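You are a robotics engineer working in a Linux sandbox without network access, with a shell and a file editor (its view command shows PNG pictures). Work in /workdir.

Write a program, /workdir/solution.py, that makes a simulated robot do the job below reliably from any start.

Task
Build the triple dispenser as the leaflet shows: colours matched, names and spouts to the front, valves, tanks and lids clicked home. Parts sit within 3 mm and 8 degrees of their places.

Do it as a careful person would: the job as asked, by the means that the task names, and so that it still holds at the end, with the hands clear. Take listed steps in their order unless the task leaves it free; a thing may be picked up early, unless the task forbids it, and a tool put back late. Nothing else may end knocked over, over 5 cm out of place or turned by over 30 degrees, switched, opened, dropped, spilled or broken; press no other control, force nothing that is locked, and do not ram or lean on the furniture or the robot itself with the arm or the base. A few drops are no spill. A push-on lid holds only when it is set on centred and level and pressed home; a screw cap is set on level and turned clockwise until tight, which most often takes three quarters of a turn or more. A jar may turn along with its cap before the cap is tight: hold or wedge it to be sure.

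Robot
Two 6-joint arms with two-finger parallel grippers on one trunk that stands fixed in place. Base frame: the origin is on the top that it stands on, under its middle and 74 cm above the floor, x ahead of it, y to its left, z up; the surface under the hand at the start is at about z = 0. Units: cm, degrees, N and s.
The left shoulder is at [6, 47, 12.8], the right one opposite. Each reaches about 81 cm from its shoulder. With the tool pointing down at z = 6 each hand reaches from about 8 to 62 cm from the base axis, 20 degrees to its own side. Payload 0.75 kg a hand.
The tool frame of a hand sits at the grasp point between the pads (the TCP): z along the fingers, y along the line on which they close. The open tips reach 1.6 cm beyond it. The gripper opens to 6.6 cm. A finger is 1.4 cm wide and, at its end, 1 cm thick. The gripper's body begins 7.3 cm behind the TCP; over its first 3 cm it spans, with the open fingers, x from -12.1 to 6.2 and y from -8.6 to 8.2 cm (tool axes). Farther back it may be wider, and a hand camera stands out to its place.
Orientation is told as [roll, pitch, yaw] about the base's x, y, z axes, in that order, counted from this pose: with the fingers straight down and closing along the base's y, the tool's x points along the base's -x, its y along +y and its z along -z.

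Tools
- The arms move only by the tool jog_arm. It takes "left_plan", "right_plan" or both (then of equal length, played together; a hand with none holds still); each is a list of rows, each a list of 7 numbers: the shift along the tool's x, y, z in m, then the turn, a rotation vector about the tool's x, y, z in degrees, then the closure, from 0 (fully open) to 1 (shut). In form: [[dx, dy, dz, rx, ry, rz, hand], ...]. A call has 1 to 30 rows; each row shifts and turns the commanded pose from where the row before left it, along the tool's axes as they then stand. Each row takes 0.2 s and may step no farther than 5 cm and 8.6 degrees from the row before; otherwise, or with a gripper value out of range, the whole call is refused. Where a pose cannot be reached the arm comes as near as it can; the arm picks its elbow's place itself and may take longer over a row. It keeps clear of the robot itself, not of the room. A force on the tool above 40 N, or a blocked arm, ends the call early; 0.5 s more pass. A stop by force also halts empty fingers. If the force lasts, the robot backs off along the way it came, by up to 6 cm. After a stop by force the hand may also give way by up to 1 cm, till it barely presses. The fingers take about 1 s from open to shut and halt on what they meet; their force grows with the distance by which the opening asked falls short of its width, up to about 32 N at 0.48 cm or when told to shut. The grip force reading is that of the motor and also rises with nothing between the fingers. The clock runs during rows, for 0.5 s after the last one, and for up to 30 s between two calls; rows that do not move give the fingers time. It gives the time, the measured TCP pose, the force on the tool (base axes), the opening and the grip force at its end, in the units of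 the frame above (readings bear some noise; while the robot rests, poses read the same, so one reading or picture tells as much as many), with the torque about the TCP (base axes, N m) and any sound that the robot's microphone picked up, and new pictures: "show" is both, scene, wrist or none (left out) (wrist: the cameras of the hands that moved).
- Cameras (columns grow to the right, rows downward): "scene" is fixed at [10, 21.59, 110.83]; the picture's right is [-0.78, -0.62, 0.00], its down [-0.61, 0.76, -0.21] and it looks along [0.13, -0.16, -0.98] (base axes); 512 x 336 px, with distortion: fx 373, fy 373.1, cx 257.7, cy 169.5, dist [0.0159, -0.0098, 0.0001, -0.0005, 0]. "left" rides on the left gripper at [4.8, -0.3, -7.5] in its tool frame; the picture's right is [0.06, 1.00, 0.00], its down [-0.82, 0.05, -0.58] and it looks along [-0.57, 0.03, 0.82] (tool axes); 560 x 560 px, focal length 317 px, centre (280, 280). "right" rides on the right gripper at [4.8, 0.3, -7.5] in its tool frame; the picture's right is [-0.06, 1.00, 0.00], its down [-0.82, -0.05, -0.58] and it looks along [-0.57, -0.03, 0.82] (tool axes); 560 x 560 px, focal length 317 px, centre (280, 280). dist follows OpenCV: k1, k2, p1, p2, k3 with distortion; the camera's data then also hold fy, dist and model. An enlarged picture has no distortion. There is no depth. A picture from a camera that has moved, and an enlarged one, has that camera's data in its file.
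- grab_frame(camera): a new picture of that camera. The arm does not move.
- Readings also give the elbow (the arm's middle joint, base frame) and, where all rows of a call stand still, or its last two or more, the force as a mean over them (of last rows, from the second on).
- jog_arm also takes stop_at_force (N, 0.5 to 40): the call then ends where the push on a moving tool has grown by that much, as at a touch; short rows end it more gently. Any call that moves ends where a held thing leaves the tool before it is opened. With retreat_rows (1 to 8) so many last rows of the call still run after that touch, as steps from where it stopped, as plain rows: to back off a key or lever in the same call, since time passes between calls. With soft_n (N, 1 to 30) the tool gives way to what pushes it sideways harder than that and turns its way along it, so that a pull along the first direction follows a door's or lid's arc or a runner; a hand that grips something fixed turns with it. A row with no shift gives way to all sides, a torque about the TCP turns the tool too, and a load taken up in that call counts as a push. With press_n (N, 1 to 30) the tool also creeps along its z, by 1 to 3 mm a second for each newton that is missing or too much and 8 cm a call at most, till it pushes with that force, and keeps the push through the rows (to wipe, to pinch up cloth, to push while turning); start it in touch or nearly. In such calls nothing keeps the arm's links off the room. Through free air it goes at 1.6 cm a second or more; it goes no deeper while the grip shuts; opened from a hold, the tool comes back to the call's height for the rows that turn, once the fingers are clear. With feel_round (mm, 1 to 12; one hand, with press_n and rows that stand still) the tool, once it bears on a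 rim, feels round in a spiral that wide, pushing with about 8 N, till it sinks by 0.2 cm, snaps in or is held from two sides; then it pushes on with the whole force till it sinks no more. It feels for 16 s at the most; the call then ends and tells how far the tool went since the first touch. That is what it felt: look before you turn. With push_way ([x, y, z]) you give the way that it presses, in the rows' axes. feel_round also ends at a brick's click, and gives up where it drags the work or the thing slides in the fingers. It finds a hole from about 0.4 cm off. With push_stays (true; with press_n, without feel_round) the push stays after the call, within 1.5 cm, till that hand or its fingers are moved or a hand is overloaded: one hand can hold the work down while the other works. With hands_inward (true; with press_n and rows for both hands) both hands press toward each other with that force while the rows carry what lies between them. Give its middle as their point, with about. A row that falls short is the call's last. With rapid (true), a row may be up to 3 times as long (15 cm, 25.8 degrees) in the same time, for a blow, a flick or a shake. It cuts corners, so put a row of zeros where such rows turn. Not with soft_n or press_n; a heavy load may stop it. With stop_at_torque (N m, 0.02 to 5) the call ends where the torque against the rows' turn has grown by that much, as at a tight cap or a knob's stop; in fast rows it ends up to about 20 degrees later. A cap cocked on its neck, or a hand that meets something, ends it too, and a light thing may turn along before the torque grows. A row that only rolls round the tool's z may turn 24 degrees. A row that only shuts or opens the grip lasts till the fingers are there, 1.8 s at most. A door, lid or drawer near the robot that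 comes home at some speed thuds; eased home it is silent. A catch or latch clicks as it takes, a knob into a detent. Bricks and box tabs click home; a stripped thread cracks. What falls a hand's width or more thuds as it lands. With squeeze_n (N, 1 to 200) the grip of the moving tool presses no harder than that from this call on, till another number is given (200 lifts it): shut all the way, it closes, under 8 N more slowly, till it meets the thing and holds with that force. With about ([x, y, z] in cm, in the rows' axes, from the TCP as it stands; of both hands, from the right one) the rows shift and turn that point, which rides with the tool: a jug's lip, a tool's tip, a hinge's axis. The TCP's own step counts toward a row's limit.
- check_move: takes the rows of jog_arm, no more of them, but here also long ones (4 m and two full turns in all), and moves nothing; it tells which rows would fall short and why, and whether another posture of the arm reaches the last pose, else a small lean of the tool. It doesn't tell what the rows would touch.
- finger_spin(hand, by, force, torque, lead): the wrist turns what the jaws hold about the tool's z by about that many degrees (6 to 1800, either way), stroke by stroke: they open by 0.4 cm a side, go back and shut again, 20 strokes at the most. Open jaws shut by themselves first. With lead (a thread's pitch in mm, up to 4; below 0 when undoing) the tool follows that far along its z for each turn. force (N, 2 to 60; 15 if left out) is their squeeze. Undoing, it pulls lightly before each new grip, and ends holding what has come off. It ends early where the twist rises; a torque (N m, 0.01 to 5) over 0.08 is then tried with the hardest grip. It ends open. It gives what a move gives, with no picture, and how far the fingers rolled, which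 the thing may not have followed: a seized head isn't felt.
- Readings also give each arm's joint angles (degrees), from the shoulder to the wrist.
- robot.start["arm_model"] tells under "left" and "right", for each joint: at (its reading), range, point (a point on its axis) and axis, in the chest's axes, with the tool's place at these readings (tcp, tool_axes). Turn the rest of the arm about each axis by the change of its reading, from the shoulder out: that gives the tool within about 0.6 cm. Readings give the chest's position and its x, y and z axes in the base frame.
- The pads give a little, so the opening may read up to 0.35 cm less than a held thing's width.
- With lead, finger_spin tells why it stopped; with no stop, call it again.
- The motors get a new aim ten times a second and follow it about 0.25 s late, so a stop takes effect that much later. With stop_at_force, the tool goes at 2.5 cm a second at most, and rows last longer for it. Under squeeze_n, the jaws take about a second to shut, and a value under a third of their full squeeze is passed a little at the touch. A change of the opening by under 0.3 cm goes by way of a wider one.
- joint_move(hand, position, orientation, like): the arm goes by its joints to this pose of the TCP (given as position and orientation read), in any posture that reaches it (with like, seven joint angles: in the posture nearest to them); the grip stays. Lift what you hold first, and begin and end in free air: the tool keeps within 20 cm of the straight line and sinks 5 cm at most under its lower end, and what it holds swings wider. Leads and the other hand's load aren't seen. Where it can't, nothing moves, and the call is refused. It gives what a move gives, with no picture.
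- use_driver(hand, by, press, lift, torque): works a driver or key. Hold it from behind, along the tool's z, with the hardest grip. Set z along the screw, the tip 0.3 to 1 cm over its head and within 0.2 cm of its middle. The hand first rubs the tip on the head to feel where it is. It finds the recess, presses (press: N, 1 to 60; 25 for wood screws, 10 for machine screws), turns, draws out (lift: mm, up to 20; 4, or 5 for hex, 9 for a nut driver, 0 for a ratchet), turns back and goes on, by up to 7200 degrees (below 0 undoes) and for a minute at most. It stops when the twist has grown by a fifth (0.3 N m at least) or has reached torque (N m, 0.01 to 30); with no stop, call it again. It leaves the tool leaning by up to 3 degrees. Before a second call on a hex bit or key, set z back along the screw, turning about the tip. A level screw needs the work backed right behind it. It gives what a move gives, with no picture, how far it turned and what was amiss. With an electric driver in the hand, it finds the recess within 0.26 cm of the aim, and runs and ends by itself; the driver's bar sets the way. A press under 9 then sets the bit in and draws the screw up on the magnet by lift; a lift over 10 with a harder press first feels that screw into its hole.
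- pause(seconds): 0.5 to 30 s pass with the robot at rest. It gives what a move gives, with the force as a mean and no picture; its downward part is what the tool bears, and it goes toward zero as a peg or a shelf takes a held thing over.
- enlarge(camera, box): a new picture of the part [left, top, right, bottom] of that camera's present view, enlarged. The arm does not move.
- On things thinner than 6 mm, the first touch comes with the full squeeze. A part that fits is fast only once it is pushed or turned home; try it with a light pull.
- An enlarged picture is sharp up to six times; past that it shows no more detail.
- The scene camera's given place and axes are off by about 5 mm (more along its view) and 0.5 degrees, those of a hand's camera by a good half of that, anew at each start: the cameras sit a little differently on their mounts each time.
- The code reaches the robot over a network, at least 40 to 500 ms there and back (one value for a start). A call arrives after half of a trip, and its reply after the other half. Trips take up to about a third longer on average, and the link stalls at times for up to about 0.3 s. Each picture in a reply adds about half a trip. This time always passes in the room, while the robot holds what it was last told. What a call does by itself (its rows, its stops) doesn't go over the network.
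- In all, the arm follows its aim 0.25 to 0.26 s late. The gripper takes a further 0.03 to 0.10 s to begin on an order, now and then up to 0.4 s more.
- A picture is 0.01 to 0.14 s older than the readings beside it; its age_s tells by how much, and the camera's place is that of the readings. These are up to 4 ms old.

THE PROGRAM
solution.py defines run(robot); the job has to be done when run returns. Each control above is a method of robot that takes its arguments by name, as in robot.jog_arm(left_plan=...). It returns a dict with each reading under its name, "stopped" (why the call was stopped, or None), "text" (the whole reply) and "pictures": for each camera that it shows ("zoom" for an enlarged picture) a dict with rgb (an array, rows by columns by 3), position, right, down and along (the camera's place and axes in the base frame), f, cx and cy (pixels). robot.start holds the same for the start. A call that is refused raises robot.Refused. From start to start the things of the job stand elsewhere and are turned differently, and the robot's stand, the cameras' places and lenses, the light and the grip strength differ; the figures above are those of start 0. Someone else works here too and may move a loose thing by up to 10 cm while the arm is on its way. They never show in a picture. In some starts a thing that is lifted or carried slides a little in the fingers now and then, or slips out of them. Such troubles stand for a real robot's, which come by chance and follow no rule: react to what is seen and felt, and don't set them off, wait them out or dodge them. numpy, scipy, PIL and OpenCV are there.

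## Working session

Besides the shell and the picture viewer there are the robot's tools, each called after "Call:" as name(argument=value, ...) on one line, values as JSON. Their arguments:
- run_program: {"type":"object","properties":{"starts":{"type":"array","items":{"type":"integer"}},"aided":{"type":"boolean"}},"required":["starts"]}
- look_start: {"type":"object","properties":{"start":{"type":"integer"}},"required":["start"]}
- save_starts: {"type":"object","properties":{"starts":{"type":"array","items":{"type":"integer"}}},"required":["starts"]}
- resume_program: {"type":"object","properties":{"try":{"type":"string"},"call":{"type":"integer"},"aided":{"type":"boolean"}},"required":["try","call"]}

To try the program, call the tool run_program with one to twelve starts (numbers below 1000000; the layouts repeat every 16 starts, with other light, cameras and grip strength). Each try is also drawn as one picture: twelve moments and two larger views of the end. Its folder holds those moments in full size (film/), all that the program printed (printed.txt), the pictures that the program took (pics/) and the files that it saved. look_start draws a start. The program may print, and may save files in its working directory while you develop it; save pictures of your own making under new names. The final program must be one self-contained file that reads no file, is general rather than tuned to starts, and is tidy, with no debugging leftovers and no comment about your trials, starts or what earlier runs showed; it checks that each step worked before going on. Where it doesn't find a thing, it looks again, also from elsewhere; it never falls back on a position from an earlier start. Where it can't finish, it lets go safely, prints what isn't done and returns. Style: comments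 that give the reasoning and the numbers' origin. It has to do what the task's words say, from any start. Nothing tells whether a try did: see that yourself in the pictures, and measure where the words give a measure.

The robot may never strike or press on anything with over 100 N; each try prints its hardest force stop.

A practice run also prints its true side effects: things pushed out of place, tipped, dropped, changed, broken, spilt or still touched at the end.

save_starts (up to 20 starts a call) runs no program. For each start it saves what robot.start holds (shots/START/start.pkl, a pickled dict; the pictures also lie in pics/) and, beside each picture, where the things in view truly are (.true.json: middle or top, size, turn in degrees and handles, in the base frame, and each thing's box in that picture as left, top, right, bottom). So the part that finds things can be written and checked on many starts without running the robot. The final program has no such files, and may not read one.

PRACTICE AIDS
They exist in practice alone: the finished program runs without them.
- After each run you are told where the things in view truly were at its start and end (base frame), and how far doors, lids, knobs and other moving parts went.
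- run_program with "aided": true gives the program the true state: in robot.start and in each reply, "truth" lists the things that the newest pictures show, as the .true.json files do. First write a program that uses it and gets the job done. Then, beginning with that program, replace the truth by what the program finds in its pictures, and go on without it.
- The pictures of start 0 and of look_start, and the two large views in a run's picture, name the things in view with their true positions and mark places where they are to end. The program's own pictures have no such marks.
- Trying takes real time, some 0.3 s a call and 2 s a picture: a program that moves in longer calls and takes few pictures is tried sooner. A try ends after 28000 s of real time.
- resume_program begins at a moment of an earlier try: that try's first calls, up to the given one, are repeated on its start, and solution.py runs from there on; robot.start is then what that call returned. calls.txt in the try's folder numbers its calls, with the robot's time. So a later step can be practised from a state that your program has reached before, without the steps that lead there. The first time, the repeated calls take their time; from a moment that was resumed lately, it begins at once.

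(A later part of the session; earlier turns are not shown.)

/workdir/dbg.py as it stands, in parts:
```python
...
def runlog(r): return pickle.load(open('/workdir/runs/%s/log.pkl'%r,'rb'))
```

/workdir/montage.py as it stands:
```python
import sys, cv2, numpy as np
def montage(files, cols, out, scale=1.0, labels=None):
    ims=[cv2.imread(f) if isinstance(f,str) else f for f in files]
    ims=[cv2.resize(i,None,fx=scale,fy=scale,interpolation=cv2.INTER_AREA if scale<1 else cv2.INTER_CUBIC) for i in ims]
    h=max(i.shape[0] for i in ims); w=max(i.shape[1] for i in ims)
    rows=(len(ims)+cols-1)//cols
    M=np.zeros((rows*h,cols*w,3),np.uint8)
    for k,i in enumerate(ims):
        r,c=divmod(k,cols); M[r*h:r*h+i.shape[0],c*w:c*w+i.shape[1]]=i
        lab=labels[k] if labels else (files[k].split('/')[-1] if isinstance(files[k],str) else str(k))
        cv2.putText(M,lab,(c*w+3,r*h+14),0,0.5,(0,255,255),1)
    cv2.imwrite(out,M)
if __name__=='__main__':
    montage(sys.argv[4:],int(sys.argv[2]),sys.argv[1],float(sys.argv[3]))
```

```bash
cd /workdir && cat src/30_vision.py && cat dbg.py && cat dev/kin.py && cat dev/xlib.py && cat dev/e4.py
```

```text
# ---------------------------------------------------------------------------
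# Vision. A thing's pose is found by moving its model until the model's
# outline lies on the edges of the right colour in the picture.
# ---------------------------------------------------------------------------

def table_colour(pixels):
    """The commonest tint among the lighter pixels: that of the bare table."""
    pixels = pixels[pixels.sum(1) > 180] + 1.0
    tint = np.log(pixels[:, [0, 2]] / pixels[:, [1]])
    middle = np.median(tint, 0)
    for radius in (0.15, 0.08, 0.05, 0.05):
        distance = norm(tint - middle, axis=1)
        near = distance <= max(radius, distance.min())
        middle = np.median(tint[near], 0)
    return np.median(pixels[near], 0)


def likeness(pixels, colour):
    """How much pixels (divided by the table's colour) look like this colour:
    about 0 for the table and 1 for a solid part. Black and white are told by
    ratios of brightness, so that a shadow does not weaken their edges."""
    red, green, blue = np.moveaxis(pixels, -1, 0)
    mean = (red + green + blue) / 3
    if colour == "black":
        return -np.log(mean + 0.06) / 1.2
    if colour == "white":
        return np.log(np.minimum(np.minimum(red, green), blue) + 0.15) / 0.45
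    warm = (red - blue) * 0.707 / (mean + 0.08)
    leafy = (2 * green - red - blue) * 0.408 / (mean + 0.08)
    if colour == "orange":
        return np.clip(warm / 0.6, -0.05, 1.3)
    if colour == "green":
        return np.clip(leafy / 0.42, -0.05, 1.3)
    return np.clip((-warm - 0.1 - np.maximum(leafy, 0)) / 0.62, -0.05, 1.3)


class View:
    """One picture. Its methods take points and poses in the camera's axes."""

    def __init__(self, picture, white):
        self.image = (picture["rgb"] / white).astype(np.float32)
        self.size = np.array(self.image.shape[1::-1])
        self.f = picture["f"]
        self.centre = np.array([picture["cx"], picture["cy"]]) - 0.5

    def pixels(self, points):
        return self.centre + self.f * points[..., :2] / np.maximum(points[..., 2:], 0.3)

    def rays(self, pixels):
        return np.concatenate([(pixels - self.centre) / self.f, np.ones(pixels.shape[:-1] + (1,))], -1)

    def inside(self, pixels, border=4):
        return ((pixels > border) & (pixels < self.size - 1 - border)).all(-1)

    def sample(self, pixels):
        flat = pixels.reshape(len(pixels), -1, 2).astype(np.float32)
        values = cv2.remap(self.image, flat[..., 0], flat[..., 1], cv2.INTER_LINEAR,
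                           borderMode=cv2.BORDER_REPLICATE)
        return values.reshape(pixels.shape[:-1] + (3,))

    def cast(self, scene, pixels):
        """Which of the scene's (solid, pose) each pixel shows (-1: none), and at what depth."""
        rays, depth, which = self.rays(pixels), np.full(len(pixels), np.inf), np.full(len(pixels), -1)
        for index, (solid, pose) in enumerate(scene):
            corners = apply(pose, solid.corners)
            if corners[:, 2].max() < 0.3:
                continue
            hull = self.pixels(corners)
            near = np.flatnonzero(((pixels > hull.min(0)) & (pixels < hull.max(0))).all(1))
            if len(near):
                normals = solid.planes[:, :3] @ pose[:3, :3].T
                slope = rays[near] @ normals.T + 1e-12
                reach = (normals @ pose[:3, 3] - solid.planes[:, 3]) / slope
                enter = np.where(slope < 0, reach, 0).max(1)
                leave = np.where(slope > 0, reach, np.inf).min(1)
                hit = (enter < leave) & (enter < depth[near])
                depth[near[hit]], which[near[hit]] = enter[hit], index
        return which, depth

    def mask(self, scene, grow=0):
        mask = np.zeros(self.image.shape[:2], np.uint8)
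        for solid, pose in scene:
            corners = apply(pose, solid.corners)
            if corners[:, 2].min() > 0.3:
                hull = cv2.convexHull(np.round(self.pixels(corners) * 8).astype(np.int32))
                cv2.fillConvexPoly(mask, hull, 1, shift=3)
        return (cv2.dilate(mask, np.ones((2 * grow + 1,) * 2, np.uint8)) if grow else mask) > 0

    def outline(self, solid, pose, step):
        """Points every `step` pixels round a solid's outline: in its own axes,
        in the picture, and the outward directions there."""
        corners = apply(pose, solid.corners)
        if corners[:, 2].min() < 1:
            return np.zeros((0, 3)), np.zeros((0, 2)), np.zeros((0, 2))
        flat = self.pixels(corners)
        a = cv2.convexHull(flat.astype(np.float32), returnPoints=False)[:, 0]
        b = np.roll(a, -1)
        sides = flat[b] - flat[a]
        lengths = norm(sides, axis=1) + 1e-9
        ends = np.r_[0, np.cumsum(lengths)]
        along = np.arange(step / 2, ends[-1], step)
        k = np.searchsorted(ends, along) - 1
        a, b, share = a[k], b[k], ((along - ends[k]) / lengths[k])[:, None]
        pixels = flat[a] + share * sides[k]
        normals = sides[k, ::-1] * (1, -1) / lengths[k, None]
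        normals *= np.sign(((pixels - flat.mean(0)) * normals).sum(1))[:, None]
        share = share * corners[a, 2:] / (share * corners[a, 2:] + (1 - share) * corners[b, 2:])
        return solid.corners[a] * (1 - share) + solid.corners[b] * share, pixels, normals

    def edges(self, pixels, normals, colour, reach):
        """Looks up to `reach` pixels along each normal for the step out of this
        colour. Gives the edge's offset, its strength and the brightness beyond."""
        steps = np.arange(-reach - 4, reach + 4.1, 0.5)
        sideways = np.array([-1.5, 0, 1.5])[:, None] * (normals[:, ::-1] * (1, -1))[:, None, None]
        line = self.sample(pixels[:, None, None] + steps[:, None, None] * normals[:, None, None] + sideways).mean(2)
        total = np.cumsum(likeness(line, colour), 1)
        k, rows = np.arange(8, len(steps) - 8), np.arange(len(pixels))
        strength = (total[:, k - 1] - total[:, k - 6] - total[:, k + 5] + total[:, k]) / 5
        best = np.argmax(np.minimum(strength, 0.4 + 0.3 * strength) * (1 - 0.5 * (steps[k] / reach) ** 2), 1)
        # The share of each pixel that has the inner colour places the edge to a fraction of a pixel.
        around = line[rows[:, None], k[best, None] + np.arange(-7, 8)]
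        inner, outer = around[:, 1:4].mean(1), around[:, -4:-1].mean(1)
        contrast = inner - outer
        share = np.einsum("nkc,nc->nk", around[:, 3:-3] - outer[:, None], contrast)
        share = np.clip(share / ((contrast ** 2).sum(1, keepdims=True) + 1e-9), 0, 1)
        return steps[k[best]] + (share.sum(1) - 4.5) / 2, strength[rows, best], outer.mean(1)


class Fit:
    """A model fitted to a view.

    `pose` and `cov` say where the solids are expected in the camera's axes and
    how surely (as a twist in the solids' own axes); `others` are the (solid,
    pose) that may hide them. Afterwards `pose` and `cov` include what the
    picture shows, `seen` counts the outline points that ought to be visible
    and `support` is the share of them that lie on an edge."""

    # Neighbouring edge points share their errors, so each counts as worse than it is.
    EDGE_SIGMA = 1.3
    WEAKEST_EDGE = 0.14

    def __init__(self, view, solids, pose, cov, others=(), reaches=(14, 8, 4, 3), step=5):
        self.view, self.solids, self.others, self.step = view, solids, list(others), step
        prior, change = np.linalg.inv(cov), np.zeros(6)
        self.pose, self.information = pose, np.zeros((6, 6))
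        for reach in reaches:
            points, targets, normals = self.measure(reach)
            for width in (reach, 0.6 * reach, 0.35 * reach, 0.35 * reach):
                error, slopes = self.errors(points, targets, normals)
                weights = 1 / (1 + (error / width) ** 2) ** 2 / max(self.EDGE_SIGMA, 0.35 * reach) ** 2
                self.information = slopes.T @ (slopes * weights[:, None])
                change -= np.linalg.solve(self.information + prior, slopes.T @ (weights * error) + prior @ change)
                self.pose = pose @ twist(change)
        self.on_edge = np.abs(self.errors(points, targets, normals)[0]) < 1.3
        self.targets = targets
        self.cov = np.linalg.inv(self.information + prior)
        self.change = change
        self.surprise = float(np.sqrt(change @ prior @ change))
        self.hits = int(self.on_edge.sum())
        self.support = self.hits / max(self.seen, 1)

    def measure(self, reach):
        view = self.view
        drawn = [(k, s) for k, s in enumerate(self.solids) if s.colour]
        outlines = [view.outline(solid, self.pose, self.step) for _, solid in drawn]
        owner = np.concatenate([np.full(len(o[0]), k) for (k, _), o in zip(drawn, outlines)]).astype(int)
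        points, pixels, normals = (np.concatenate(column) for column in zip(*outlines))
        scene = [(solid, self.pose) for solid in self.solids] + self.others
        colours = np.array([solid.colour or "" for solid, _ in scene] + [""])
        colour, hole = colours[owner], np.array([s.hole for s in self.solids])[owner]
        # A point counts if nothing lies before it, and its own colour does not go on beyond it.
        (_, front), (beyond, behind) = (view.cast(scene, pixels + d * normals) for d in (-0.7, 3))
        depth = apply(self.pose, points)[:, 2]
        within = view.cast(scene[:len(self.solids)], pixels - 0.7 * normals)[0]
        outer = hole | ((colours[beyond] != colour) & ((behind > depth - 0.6) | (beyond < len(self.solids))))
        own = view.cast(scene[:len(self.solids)], pixels - 0.7 * normals)[1]
        outer_ok = outer & (colours[within] == colour) & (front >= own)
        self.whole = int((hole | (colours[view.cast(scene[:len(self.solids)], pixels + 3 * normals)[0]] != colour)).sum())
        visible = outer_ok & view.inside(pixels)
        self.seen = int(visible.sum())
        normals = np.where(hole[:, None], -normals, normals)
        found, offsets = np.zeros(len(points), bool), np.zeros(len(points))
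        for name in set(colour[visible]):
            k = np.flatnonzero(visible & (colour == name))
            offsets[k], strength, outside = view.edges(pixels[k], normals[k], name, reach)
            # Where black lies beyond, the edge is a finger's and not the thing's.
            found[k] = (strength > self.WEAKEST_EDGE) & (outside > 0.2)
        return points[found], (pixels + offsets[:, None] * normals)[found], normals[found]

    def errors(self, points, targets, normals):
        """The points' distances from their edges, and how these change with a twist."""
        seen = apply(self.pose, points)
        depth = np.maximum(seen[:, 2:], 0.3)
        slope = np.c_[normals, -(normals * seen[:, :2]).sum(1, keepdims=True) / depth] * self.view.f / depth
        slope = slope @ self.pose[:3, :3]
        error = ((self.view.pixels(seen) - targets) * normals).sum(1)
        return error, np.c_[slope, np.radians(np.cross(points, slope))]
import glob, pickle, json, os, sys
def load_src(g, upto='99'):
    for f in sorted(glob.glob('/workdir/src/*.py')):
        if os.path.basename(f)[:2]<=upto: exec(compile(open(f).read(),f,'exec'),g)
load_src(globals())
from montage import montage
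np.set_printoptions(precision=2, suppress=True, linewidth=170)
def cam_pose(pic):
    U,_,Vt=np.linalg.svd(np.c_[pic['right'],pic['down'],pic['along']]); return frame(pic['position'],U@Vt)
def tool_pose(rd,h): return frame(rd[h+'_position'],Rotation.from_euler('xyz',rd[h+'_orientation'],degrees=True).as_matrix()@np.diag([-1.,1,-1]))
def bgr(view): return np.clip(view.image[:,:,::-1]*160,0,255).astype(np.uint8).copy()
def draw(im,view,solids,pose,col=(0,0,255),sc=1):
    for s in solids:
        Q=apply(pose,s.corners)
        if Q[:,2].min()>.3: cv2.polylines(im,[(cv2.convexHull(((view.pixels(Q)+.5)*sc-.5).astype(np.float32))*16).astype(np.int32)],True,col,1,cv2.LINE_AA,4)
def dots(im,fit,sc=1):
    for t,ok in zip(fit.targets,fit.on_edge): cv2.circle(im,tuple(int(round((a+.5)*sc-.5)) for a in t),1,(0,255,255) if ok else (255,0,255),-1)
def runlog(r): return pickle.load(open('/workdir/runs/%s/log.pkl'%r,'rb'))
def Ry(a): c,s=np.cos(np.radians(a)),np.sin(np.radians(a)); return np.array([[c,0,s],[0,1,0],[-s,0,c]])
def Rz(a): c,s=np.cos(np.radians(a)),np.sin(np.radians(a)); return np.array([[c,-s,0],[s,c,0],[0,0,1]])
UP=np.array([6.,0,30]); FORE=30.; HAND=19.97
def fk(q,side):
    A=Rz(q[0]); B=A@Ry(q[1]); C=B@Ry(q[2]); R=C@Rz(q[3])@Ry(q[4])@Rz(q[5])
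    T=np.eye(4); T[:3,:3]=R; T[:3,3]=np.array([6,-47*side,12.8])+B@UP+C[:,2]*FORE+R[:,2]*HAND
    return T
def ik(T,side):
    w=T[:3,3]-HAND*T[:3,2]-np.array([6,-47*side,12.8]); az=np.degrees(np.arctan2(w[1],w[0])); r=np.hypot(w[0],w[1]); d=np.hypot(r,w[2]); L=np.linalg.norm(UP)
    if d>L+FORE: return None
    a=np.degrees(np.arctan2(r,w[2])-np.arccos((L*L+d*d-FORE**2)/(2*L*d))); e=np.degrees(np.arccos((d*d-L*L-FORE**2)/(2*L*FORE))); o=np.degrees(np.arctan2(UP[0],UP[2]))
    M=(Rz(az)@Ry(a+e)).T@T[:3,:3]
    return np.array([az,a-o,e+o,np.degrees(np.arctan2(M[1,2],M[0,2])),np.degrees(np.arccos(M[2,2])),np.degrees(np.arctan2(M[2,1],-M[2,0]))])
def jac(q,side):
    T=fk(q,side); J=[]
    for j in range(6):
        d=np.zeros(6); d[j]=.01; U=fk(q+d,side)
        J.append(np.r_[U[:3,3]-T[:3,3],np.degrees(Rot.from_matrix(U[:3,:3]@T[:3,:3].T).as_rotvec())]/.01)
    return np.array(J).T
import cv2, numpy as np, pickle, json, time
from scipy.spatial.transform import Rotation as Rot
np.set_printoptions(precision=2, suppress=True, linewidth=160)
R0=np.diag([-1.,1,-1])
def ori(rpy): return Rot.from_euler('xyz',rpy,degrees=True).as_matrix()@R0
def rpy(R): return Rot.from_matrix(R@R0).as_euler('xyz',degrees=True)
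class X:
    def __init__(s,robot):
        s.robot=robot; s.r=robot.start; s.grip={'left':0,'right':0}; s.log=[]; s.n=0
    def pose(s,h): return np.array(s.r[h+'_position'],float), ori(s.r[h+'_orientation'])
    def jog(s,h,rows,show=None,**k):
        kw={h+'_plan':[[float(x) for x in r] for r in rows]}
        if show: kw['show']=show
        s.r=s.robot.jog_arm(**kw,**k); return s.r
    def say(s,h,t=''):
        r=s.r
        print(t,h,'t',r['clock'],r[h+'_position'],r[h+'_orientation'],'F',r[h+'_contact_force'],'w',r[h+'_grip_width'],r[h+'_grip_force'],'q',r[h+'_joint angles'],r['stopped'] or '',{k:v for k,v in r.items() if 'sound' in k} or '')
    def rows(s,h,p,R,step=3.,ang=7.,frm=None):
        p0,Ra=frm or s.pose(h); p=np.array(p,float)
        rv=Rot.from_matrix(Ra.T@R).as_rotvec()
        n=max(1,int(np.ceil(max(np.linalg.norm(p-p0)/step,np.degrees(np.linalg.norm(rv))/ang))))
        out=[];Rc=Ra;dR=Rot.from_rotvec(rv/n).as_matrix()
        for i in range(n):
            out.append([*(Rc.T@(p-p0)/n/100),*np.degrees(rv/n),s.grip[h]]);Rc=Rc@dR
        return out
    def go(s,h,p,o,it=1,step=3.,**k):
        R=ori(o) if np.ndim(o)==1 else o
        for j in range(it):
            rows=s.rows(h,p,R,step)
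            while rows:
                s.jog(h,rows[:30],**k); rows=rows[30:]
        return s.r
    def keep(s,name,pic):
        s.log.append(dict(name=name,pic=pic,read={k:v for k,v in s.r.items() if k not in('pictures','text')}))
        cv2.imwrite(name+'.png',pic['rgb'][:,:,::-1])
        return pic
    def snap(s,cam,name): return s.keep(name,s.robot.grab_frame(camera=cam)['pictures'][cam])
    def zoom(s,cam,box,name): return s.keep(name,s.robot.enlarge(camera=cam,box=[int(b) for b in box])['pictures']['zoom'])
    def zoom_at(s,cam,pic,P,half,name):
        u=proj(pic,P); H,W=pic['rgb'].shape[:2]; hy=half*H/W
        u=np.clip(u,[half,hy],[W-half,H-hy])
        return s.zoom(cam,[u[0]-half,u[1]-hy,u[0]+half,u[1]+hy],name)
    def done(s): pickle.dump(s.log,open('log.pkl','wb'))
def proj(pic,P):
    d=np.array(P,float)-pic['position']; z=d@pic['along']
    return np.array([pic['cx']+pic['f']*(d@pic['right'])/z,pic['cy']+pic['f']*(d@pic['down'])/z])
def run(robot):
    x=X(robot); SIDE={'left':-1,'right':1}
    def P(p,o):
        T=np.eye(4); T[:3,:3]=ori(o); T[:3,3]=p; return T
    def jrows(h,T):
        p,R=x.pose(h); A=np.eye(4); A[:3,:3]=R; A[:3,3]=p; s=SIDE[h]
        q0=ik(A,s); q1=ik(T,s)
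        if q1 is None or q1[2]<22 or q1[4]>122: return None
        for n in range(1,200):
            Ts=[fk(q0+(q1-q0)*i/n,s) for i in range(n+1)]; rows=[]
            for a,b in zip(Ts,Ts[1:]):
                D=np.linalg.inv(a)@b; rows.append([*(D[:3,3]/100),*np.degrees(Rot.from_matrix(D[:3,:3]).as_rotvec()),0])
            r=np.array(rows)
            if np.linalg.norm(r[:,:3],axis=1).max()<.045 and np.linalg.norm(r[:,3:6],axis=1).max()<8: return rows
    def visit(h,p,o,name=None):
        rows=jrows(h,P(p,o))
        if rows is None: print('skip',h,p,o); return
        rows+=[[0]*7]
        while rows: x.jog(h,rows[:30]); rows=rows[30:]
        if name:
            pic=robot.grab_frame(camera=h)['pictures'][h]
            x.log.append(dict(name=name,hand=h,pic=pic,read={k:v for k,v in x.r.items() if k not in('pictures','text')}))
    visit('right',[30,-35,28],[0,0,0])
    for k,(p,o) in enumerate([([44,40,27],[0,-8,0]),([31,40,30],[0,0,0]),([18,36,30],[0,0,0]),([18,12,28],[0,0,0]),([30,12,26],[0,0,0]),([40,16,24],[0,-12,0])]): visit('left',p,o,'sL%d'%k)
    for k,(p,o) in enumerate([([30,10,14],[0,0,0]),([33,0,14],[0,-18,-60]),([33,22,14],[0,0,-90]),([42,30,16],[0,0,-110]),([20,32,16],[0,-15,-70]),([40,14,14],[0,0,-180]),([40,40,22],[0,-25,-100]),([22,14,12],[0,-20,0]),([32,2,16],[0,0,80])]): visit('left',p,o,'cL%d'%k)
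    visit('left',[30,35,28],[0,0,0])
    for k,(p,o) in enumerate([([44,-32,27],[0,-8,0]),([31,-32,30],[0,0,0]),([18,-30,30],[0,0,0]),([20,-8,26],[0,0,0]),([36,-10,24],[0,-10,0])]): visit('right',p,o,'sR%d'%k)
    for k,(p,o) in enumerate([([30,-2,14],[0,0,45]),([33,5,14],[0,-20,65]),([42,-18,14],[0,0,110]),([20,-20,14],[0,-15,70]),([40,-6,14],[0,0,160])]): visit('right',p,o,'cR%d'%k)
    x.done()
```

View /workdir/start0/pics/000_scene.png

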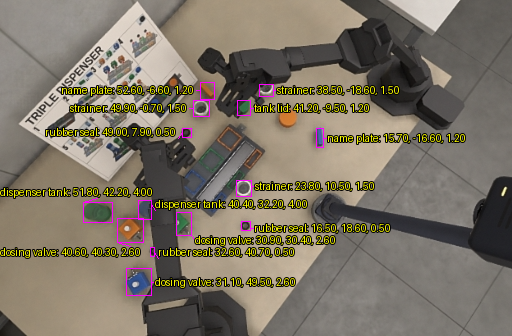

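```bash
cd /workdir && ls runs runs/006_start0 runs/006_start0/pics | head -80; cat montage.py rect.py; cat t.py; cat cal_fing.py; head -c 1500 shots/0/pics/*scene.true.json
```

```text
runs:
002_start9
003_start9
004_start9
005_start25
005_start9
006_start0
006_start1
006_start10
006_start11
006_start2
006_start3
006_start4
006_start5
006_start6
006_start7
006_start8
006_start9

runs/006_start0:
calls.txt
film
film.png
log.pkl
pics
printed.txt
solution.py

runs/006_start0/pics:
000_left.json
000_left.png
000_right.json
000_right.png
000_scene.json
000_scene.png
003_left.json
003_left.png
006_left.json
006_left.png
008_left.json
008_left.png
011_left.json
011_left.png
013_left.json
013_left.png
015_left.json
015_left.png
018_left.json
018_left.png
020_left.json
020_left.png
023_left.json
023_left.png
025_left.json
025_left.png
027_left.json
027_left.png
030_left.json
030_left.png
032_left.json
032_left.png
035_left.json
035_left.png
037_left.json
037_left.png
041_right.json
041_right.png
043_right.json
043_right.png
046_right.json
046_right.png
048_right.json
048_right.png
050_right.json
050_right.png
053_right.json
053_right.png
056_right.json
056_right.png
058_right.json
import sys, cv2, numpy as np
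def montage(files, cols, out, scale=1.0, labels=None):
    ims=[cv2.imread(f) if isinstance(f,str) else f for f in files]
    ims=[cv2.resize(i,None,fx=scale,fy=scale,interpolation=cv2.INTER_AREA if scale<1 else cv2.INTER_CUBIC) for i in ims]
    h=max(i.shape[0] for i in ims); w=max(i.shape[1] for i in ims)
    rows=(len(ims)+cols-1)//cols
    M=np.zeros((rows*h,cols*w,3),np.uint8)
    for k,i in enumerate(ims):
        r,c=divmod(k,cols); M[r*h:r*h+i.shape[0],c*w:c*w+i.shape[1]]=i
        lab=labels[k] if labels else (files[k].split('/')[-1] if isinstance(files[k],str) else str(k))
        cv2.putText(M,lab,(c*w+3,r*h+14),0,0.5,(0,255,255),1)
    cv2.imwrite(out,M)
if __name__=='__main__':
    montage(sys.argv[4:],int(sys.argv[2]),sys.argv[1],float(sys.argv[3]))
import sys; sys.path.insert(0,'dev')
from xlib import *
def loadpic(p):
    d=json.load(open(p+'.json')); d={k:(np.array(v) if isinstance(v,list) else v) for k,v in d.items()}
    d['rgb']=cv2.imread(p+'.png')[:,:,::-1].copy(); return d
def ortho(pic,x0,x1,y0,y1,z,s):
    X,Y=np.meshgrid(np.arange(x1,x0,-1/s),np.arange(y1,y0,-1/s),indexing='ij')
    u=proj(pic,np.stack([X,Y,0*X+z],-1)).astype(np.float32)
    im=cv2.remap(pic['rgb'],u[0],u[1],cv2.INTER_CUBIC)[:,:,::-1].copy()
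    return im
def grid(im,x0,x1,y0,y1,s,st=1):
    for x in range(int(np.ceil(x0)),int(x1)+1):
        if x%st==0: cv2.line(im,(0,int((x1-x)*s)),(12,int((x1-x)*s)),(0,0,255)); cv2.putText(im,str(x),(14,int((x1-x)*s)+4),0,0.4,(0,0,255))
    for y in range(int(np.ceil(y0)),int(y1)+1):
        if y%st==0: cv2.line(im,(int((y1-y)*s),0),(int((y1-y)*s),12),(0,0,255)); cv2.putText(im,str(y),(int((y1-y)*s)-6,24),0,0.4,(0,0,255))
    return im
from dbg import *
L={l['name']:l for r in('003_start9','004_start9') for l in runlog(r)}
ims=[]
for n,kind,col,p,yaw in [('n0z','plate','green',(14.9,11.2),158+90),('v0z','valve','orange',(28.2+1.3*.84,36.2+1.3*.54),33),('v1z','valve','green',(17.6+1.28,36.2),10),('t0z','tank','green',(40.4,49.9),0),('t1z','tank','green',(40.4,49.9),0),('s0z','strainer',None,(25,-24.3),0),('s1z','strainer',None,(25,-24.3),0),('l0z','lid','blue',(41.5,-30.6),0),('l1z','lid','blue',(41.5,-30.6),0),('r1z','seal',None,(37.8,20.8),0)]:
    pic=L[n]['pic']; white=table_colour(L[n[:2]]['pic']['rgb'][:200].reshape(-1,3)); v=View(pic,white); S=part_solids(kind,col)
    T=inv(cam_pose(pic))@shift(*p)@turn(z=yaw)
    c=col or ('black' if kind=='seal' else 'white'); m=likeness(cv2.GaussianBlur(v.image,(0,0),2),c)>(.4 if c!='black' else .7)
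    _,lab,st,cen=cv2.connectedComponentsWithStats(m.astype(np.uint8)); k=1+np.argmax(st[1:,4]*np.exp(-norm(cen[1:]-280,axis=1)/100))
    mm=np.argwhere(v.mask([(s,T) for s in S if s.colour])).mean(0)[::-1]
    if n!='l1z': T=frame(rotation=swing(v.rays(mm),v.rays(cen[k])))@T
    f=Fit(v,S,T,spread(1,1,1,3,3,5),reaches=(70,70,50,40,30,20,10,5,4))
    print(n,f.seen,f.support,f.change)
    im=bgr(v); draw(im,v,S,f.pose); dots(im,f); ims.append(im)
montage(ims,4,'v/a.png',0.9)
from rect import *
from vcore import *
from scipy.optimize import least_squares
from montage import montage
items=[]
for l in pickle.load(open('runs/004_start9/log.pkl','rb')):
    if l['name'] in('f0','f1','f2','f3'): items.append((l['pic'],l['read'],'right',0))
k=1
for i in range(16):
    d=pickle.load(open('shots/%d/start.pkl'%i,'rb'))
    for h in('left','right'): items.append((d['pictures'][h],d,h,k)); k+=1
names='a y0 t0 b s t1'.split(); g=np.array([.5,0,.15,1.7,.3,1.7]); Z=-1.5
def geo(g,w):
    a,y0,t0,b,s,t1=g
    V=np.array([[sx*x,y+w/2,z] for sx in(1,-1) for x,y,z in((a,y0,1.6),(a,t0,1.6),(b,s,Z),(b,t1,Z))])
    return np.array([V,V*[1,-1,1]])
views=[];M=[];W=[]
for pic,rd,h,k in items:
    v=View(pic,table_colour(pic['rgb'][:200])); views.append(v); W.append(rd[h+'_grip_width'])
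    M.append(inv(v.T)@frame(rd[h+'_position'],ori(rd[h+'_orientation'])))
def collect(v,T,g,w,reach):
    out=[]
    for k,V in enumerate(geo(g,w)):
        i,j,t,u,n=outline(v,Solid(V,'black'),T,3)
        ok=(V[i,2]>0)|(V[j,2]>0)
        e,q,ci,co=find_edges(v,u[ok],n[ok],'black',reach); good=(q>.4)
        out+= [(k,ii,jj,tt[0],*ee,*nn) for ii,jj,tt,ee,nn in zip(i[ok][good],j[ok][good],t[ok][good],e[good],n[ok][good])]
    return np.array(out)
def res(v,T,V,o):
    k,i,j=o[:,:3].astype(int).T; t=o[:,3:4]; P=V[k,i]*(1-t)+V[k,j]*t
    return ((v.pix(apply(T,P))-o[:,4:6])*o[:,6:8]).sum(1)
X=np.zeros((33,6))
for reach in (30,25,20,10,5,3,3):
    O=[collect(v,T@twist(X[it[3]]),g,w,reach) for v,T,w,it in zip(views,M,W,items)]
    def f(x):
        XX=x[6:].reshape(-1,6)
        return np.concatenate([res(v,T@twist(XX[it[3]]),geo(x[:6],w),o) for v,T,w,it,o in zip(views,M,W,items,O)]+[(XX*[3,3,3,4,4,4]).ravel()])
    r=least_squares(f,np.r_[g,X.ravel()],loss='soft_l1',f_scale=max(.5,reach/8),max_nfev=8)
    g=r.x[:6];X=r.x[6:].reshape(-1,6)
    print(dict(zip(names,g.round(3).tolist())),np.median(abs(r.fun)),len(r.fun))
print(X.mean(0),X.std(0)); print(X[[0,19,20]]); print(np.array([inv(T)[:3,3] for T in M])[4:].round(1).tolist())
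ims=[]
for it,v,T,w,o in list(zip(items,views,M,W,O))[:12:2]:
    im=cv2.resize(it[0]['rgb'][150:350,:,::-1],None,fx=1.7,fy=1.7)
    for V in geo(g,w):
        p=(v.pix(apply(T@twist(X[it[3]]),V))-[0,150]+.5)*1.7-.5; cv2.polylines(im,[(cv2.convexHull(p.astype(np.float32))*16).astype(np.int32)],True,(0,0,255),1,cv2.LINE_AA,4)
    ims.append(im)
montage(ims,2,'v/a.png')
{"time_s": 0.0, "things": [{"name": "name plate", "centre": [15.7, -16.6, 1.2], "size": [5.4, 1.4, 2.4], "yaw": 131.0, "tilt": 0, "foot_top_z": [0.0, 2.4], "box": [316, 128, 323, 147]}, {"name": "rubber seal", "centre": [16.5, 18.6, 0.5], "size": [2.6, 2.6, 0.9], "yaw": 110.0, "tilt": 0, "foot_top_z": [0.0, 0.9], "box": [241, 221, 250, 230]}, {"name": "strainer", "centre": [23.8, 10.5, 1.5], "size": [4.7, 4.7, 3.0], "yaw": 38.0, "tilt": 0, "foot_top_z": [0.0, 3.0], "box": [236, 180, 251, 196]}, {"name": "name plate", "centre": [49.2, -20.2, 1.2], "size": [5.4, 1.4, 2.4], "yaw": -143.0, "tilt": 0, "foot_top_z": [0.0, 2.4]}, {"name": "rubber seal", "centre": [49.0, 7.9, 0.5], "size": [2.6, 2.6, 0.9], "yaw": -74.0, "tilt": 0, "foot_top_z": [0.0, 0.9], "box": [182, 128, 191, 137]}, {"name": "strainer", "centre": [49.9, -0.7, 1.5], "size": [4.7, 4.7, 3.0], "yaw": -83.0, "tilt": 0, "foot_top_z": [0.0, 3.0], "box": [193, 100, 209, 116]}, {"name": "name plate", "centre": [52.6, -6.6, 1.2], "size": [5.4, 1.4, 2.4], "yaw": -10.0, "tilt": 0, "foot_top_z": [0.0, 2.4], "box": [200, 82, 214, 99]}, {"name": "rubber seal", "centre": [32.6, 40.7, 0.5], "size": [2.6, 2.6, 0.9], "yaw": -85.0, "tilt": 0, "foot_top_z": [0.0, 0.9], "box": [150, 247, 154, 256]}, {"name": "strainer", "centre": [38.5, -18.6, 1.5], "size": [4.7, 4.7, 3.0], "yaw": -115.0, "tilt": 0, "foot_top_z": [0.0, 3.0], "box": [259, 84, 273, 96]}, {"name": "dosing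 valve", "centre": [31.1, 49.5, 2.6], "size": [4.6, 7.2, 5.2], "yaw"
```

```bash
cd /workdir && cat > t.py <<'E'
from dbg import *
L=runlog('006_start0')
print([l['name'] for l in L])
montage([l['pic']['rgb'][:,:,::-1].copy() for l in L if l['name'][0]=='s'],4,'v/a.png',0.7,[l['name'] for l in L if l['name'][0]=='s'])
montage([l['pic']['rgb'][:,:,::-1].copy() for l in L if l['name'][0]=='c'],5,'v/b.png',0.6,[l['name'] for l in L if l['name'][0]=='c'])
E
python3 t.py
```

```text
['sL0', 'sL1', 'sL2', 'sL3', 'sL4', 'sL5', 'cL0', 'cL1', 'cL2', 'cL3', 'cL4', 'cL5', 'cL6', 'cL7', 'cL8', 'sR0', 'sR1', 'sR2', 'sR3', 'sR4', 'cR0', 'cR1', 'cR2', 'cR3', 'cR4']
```

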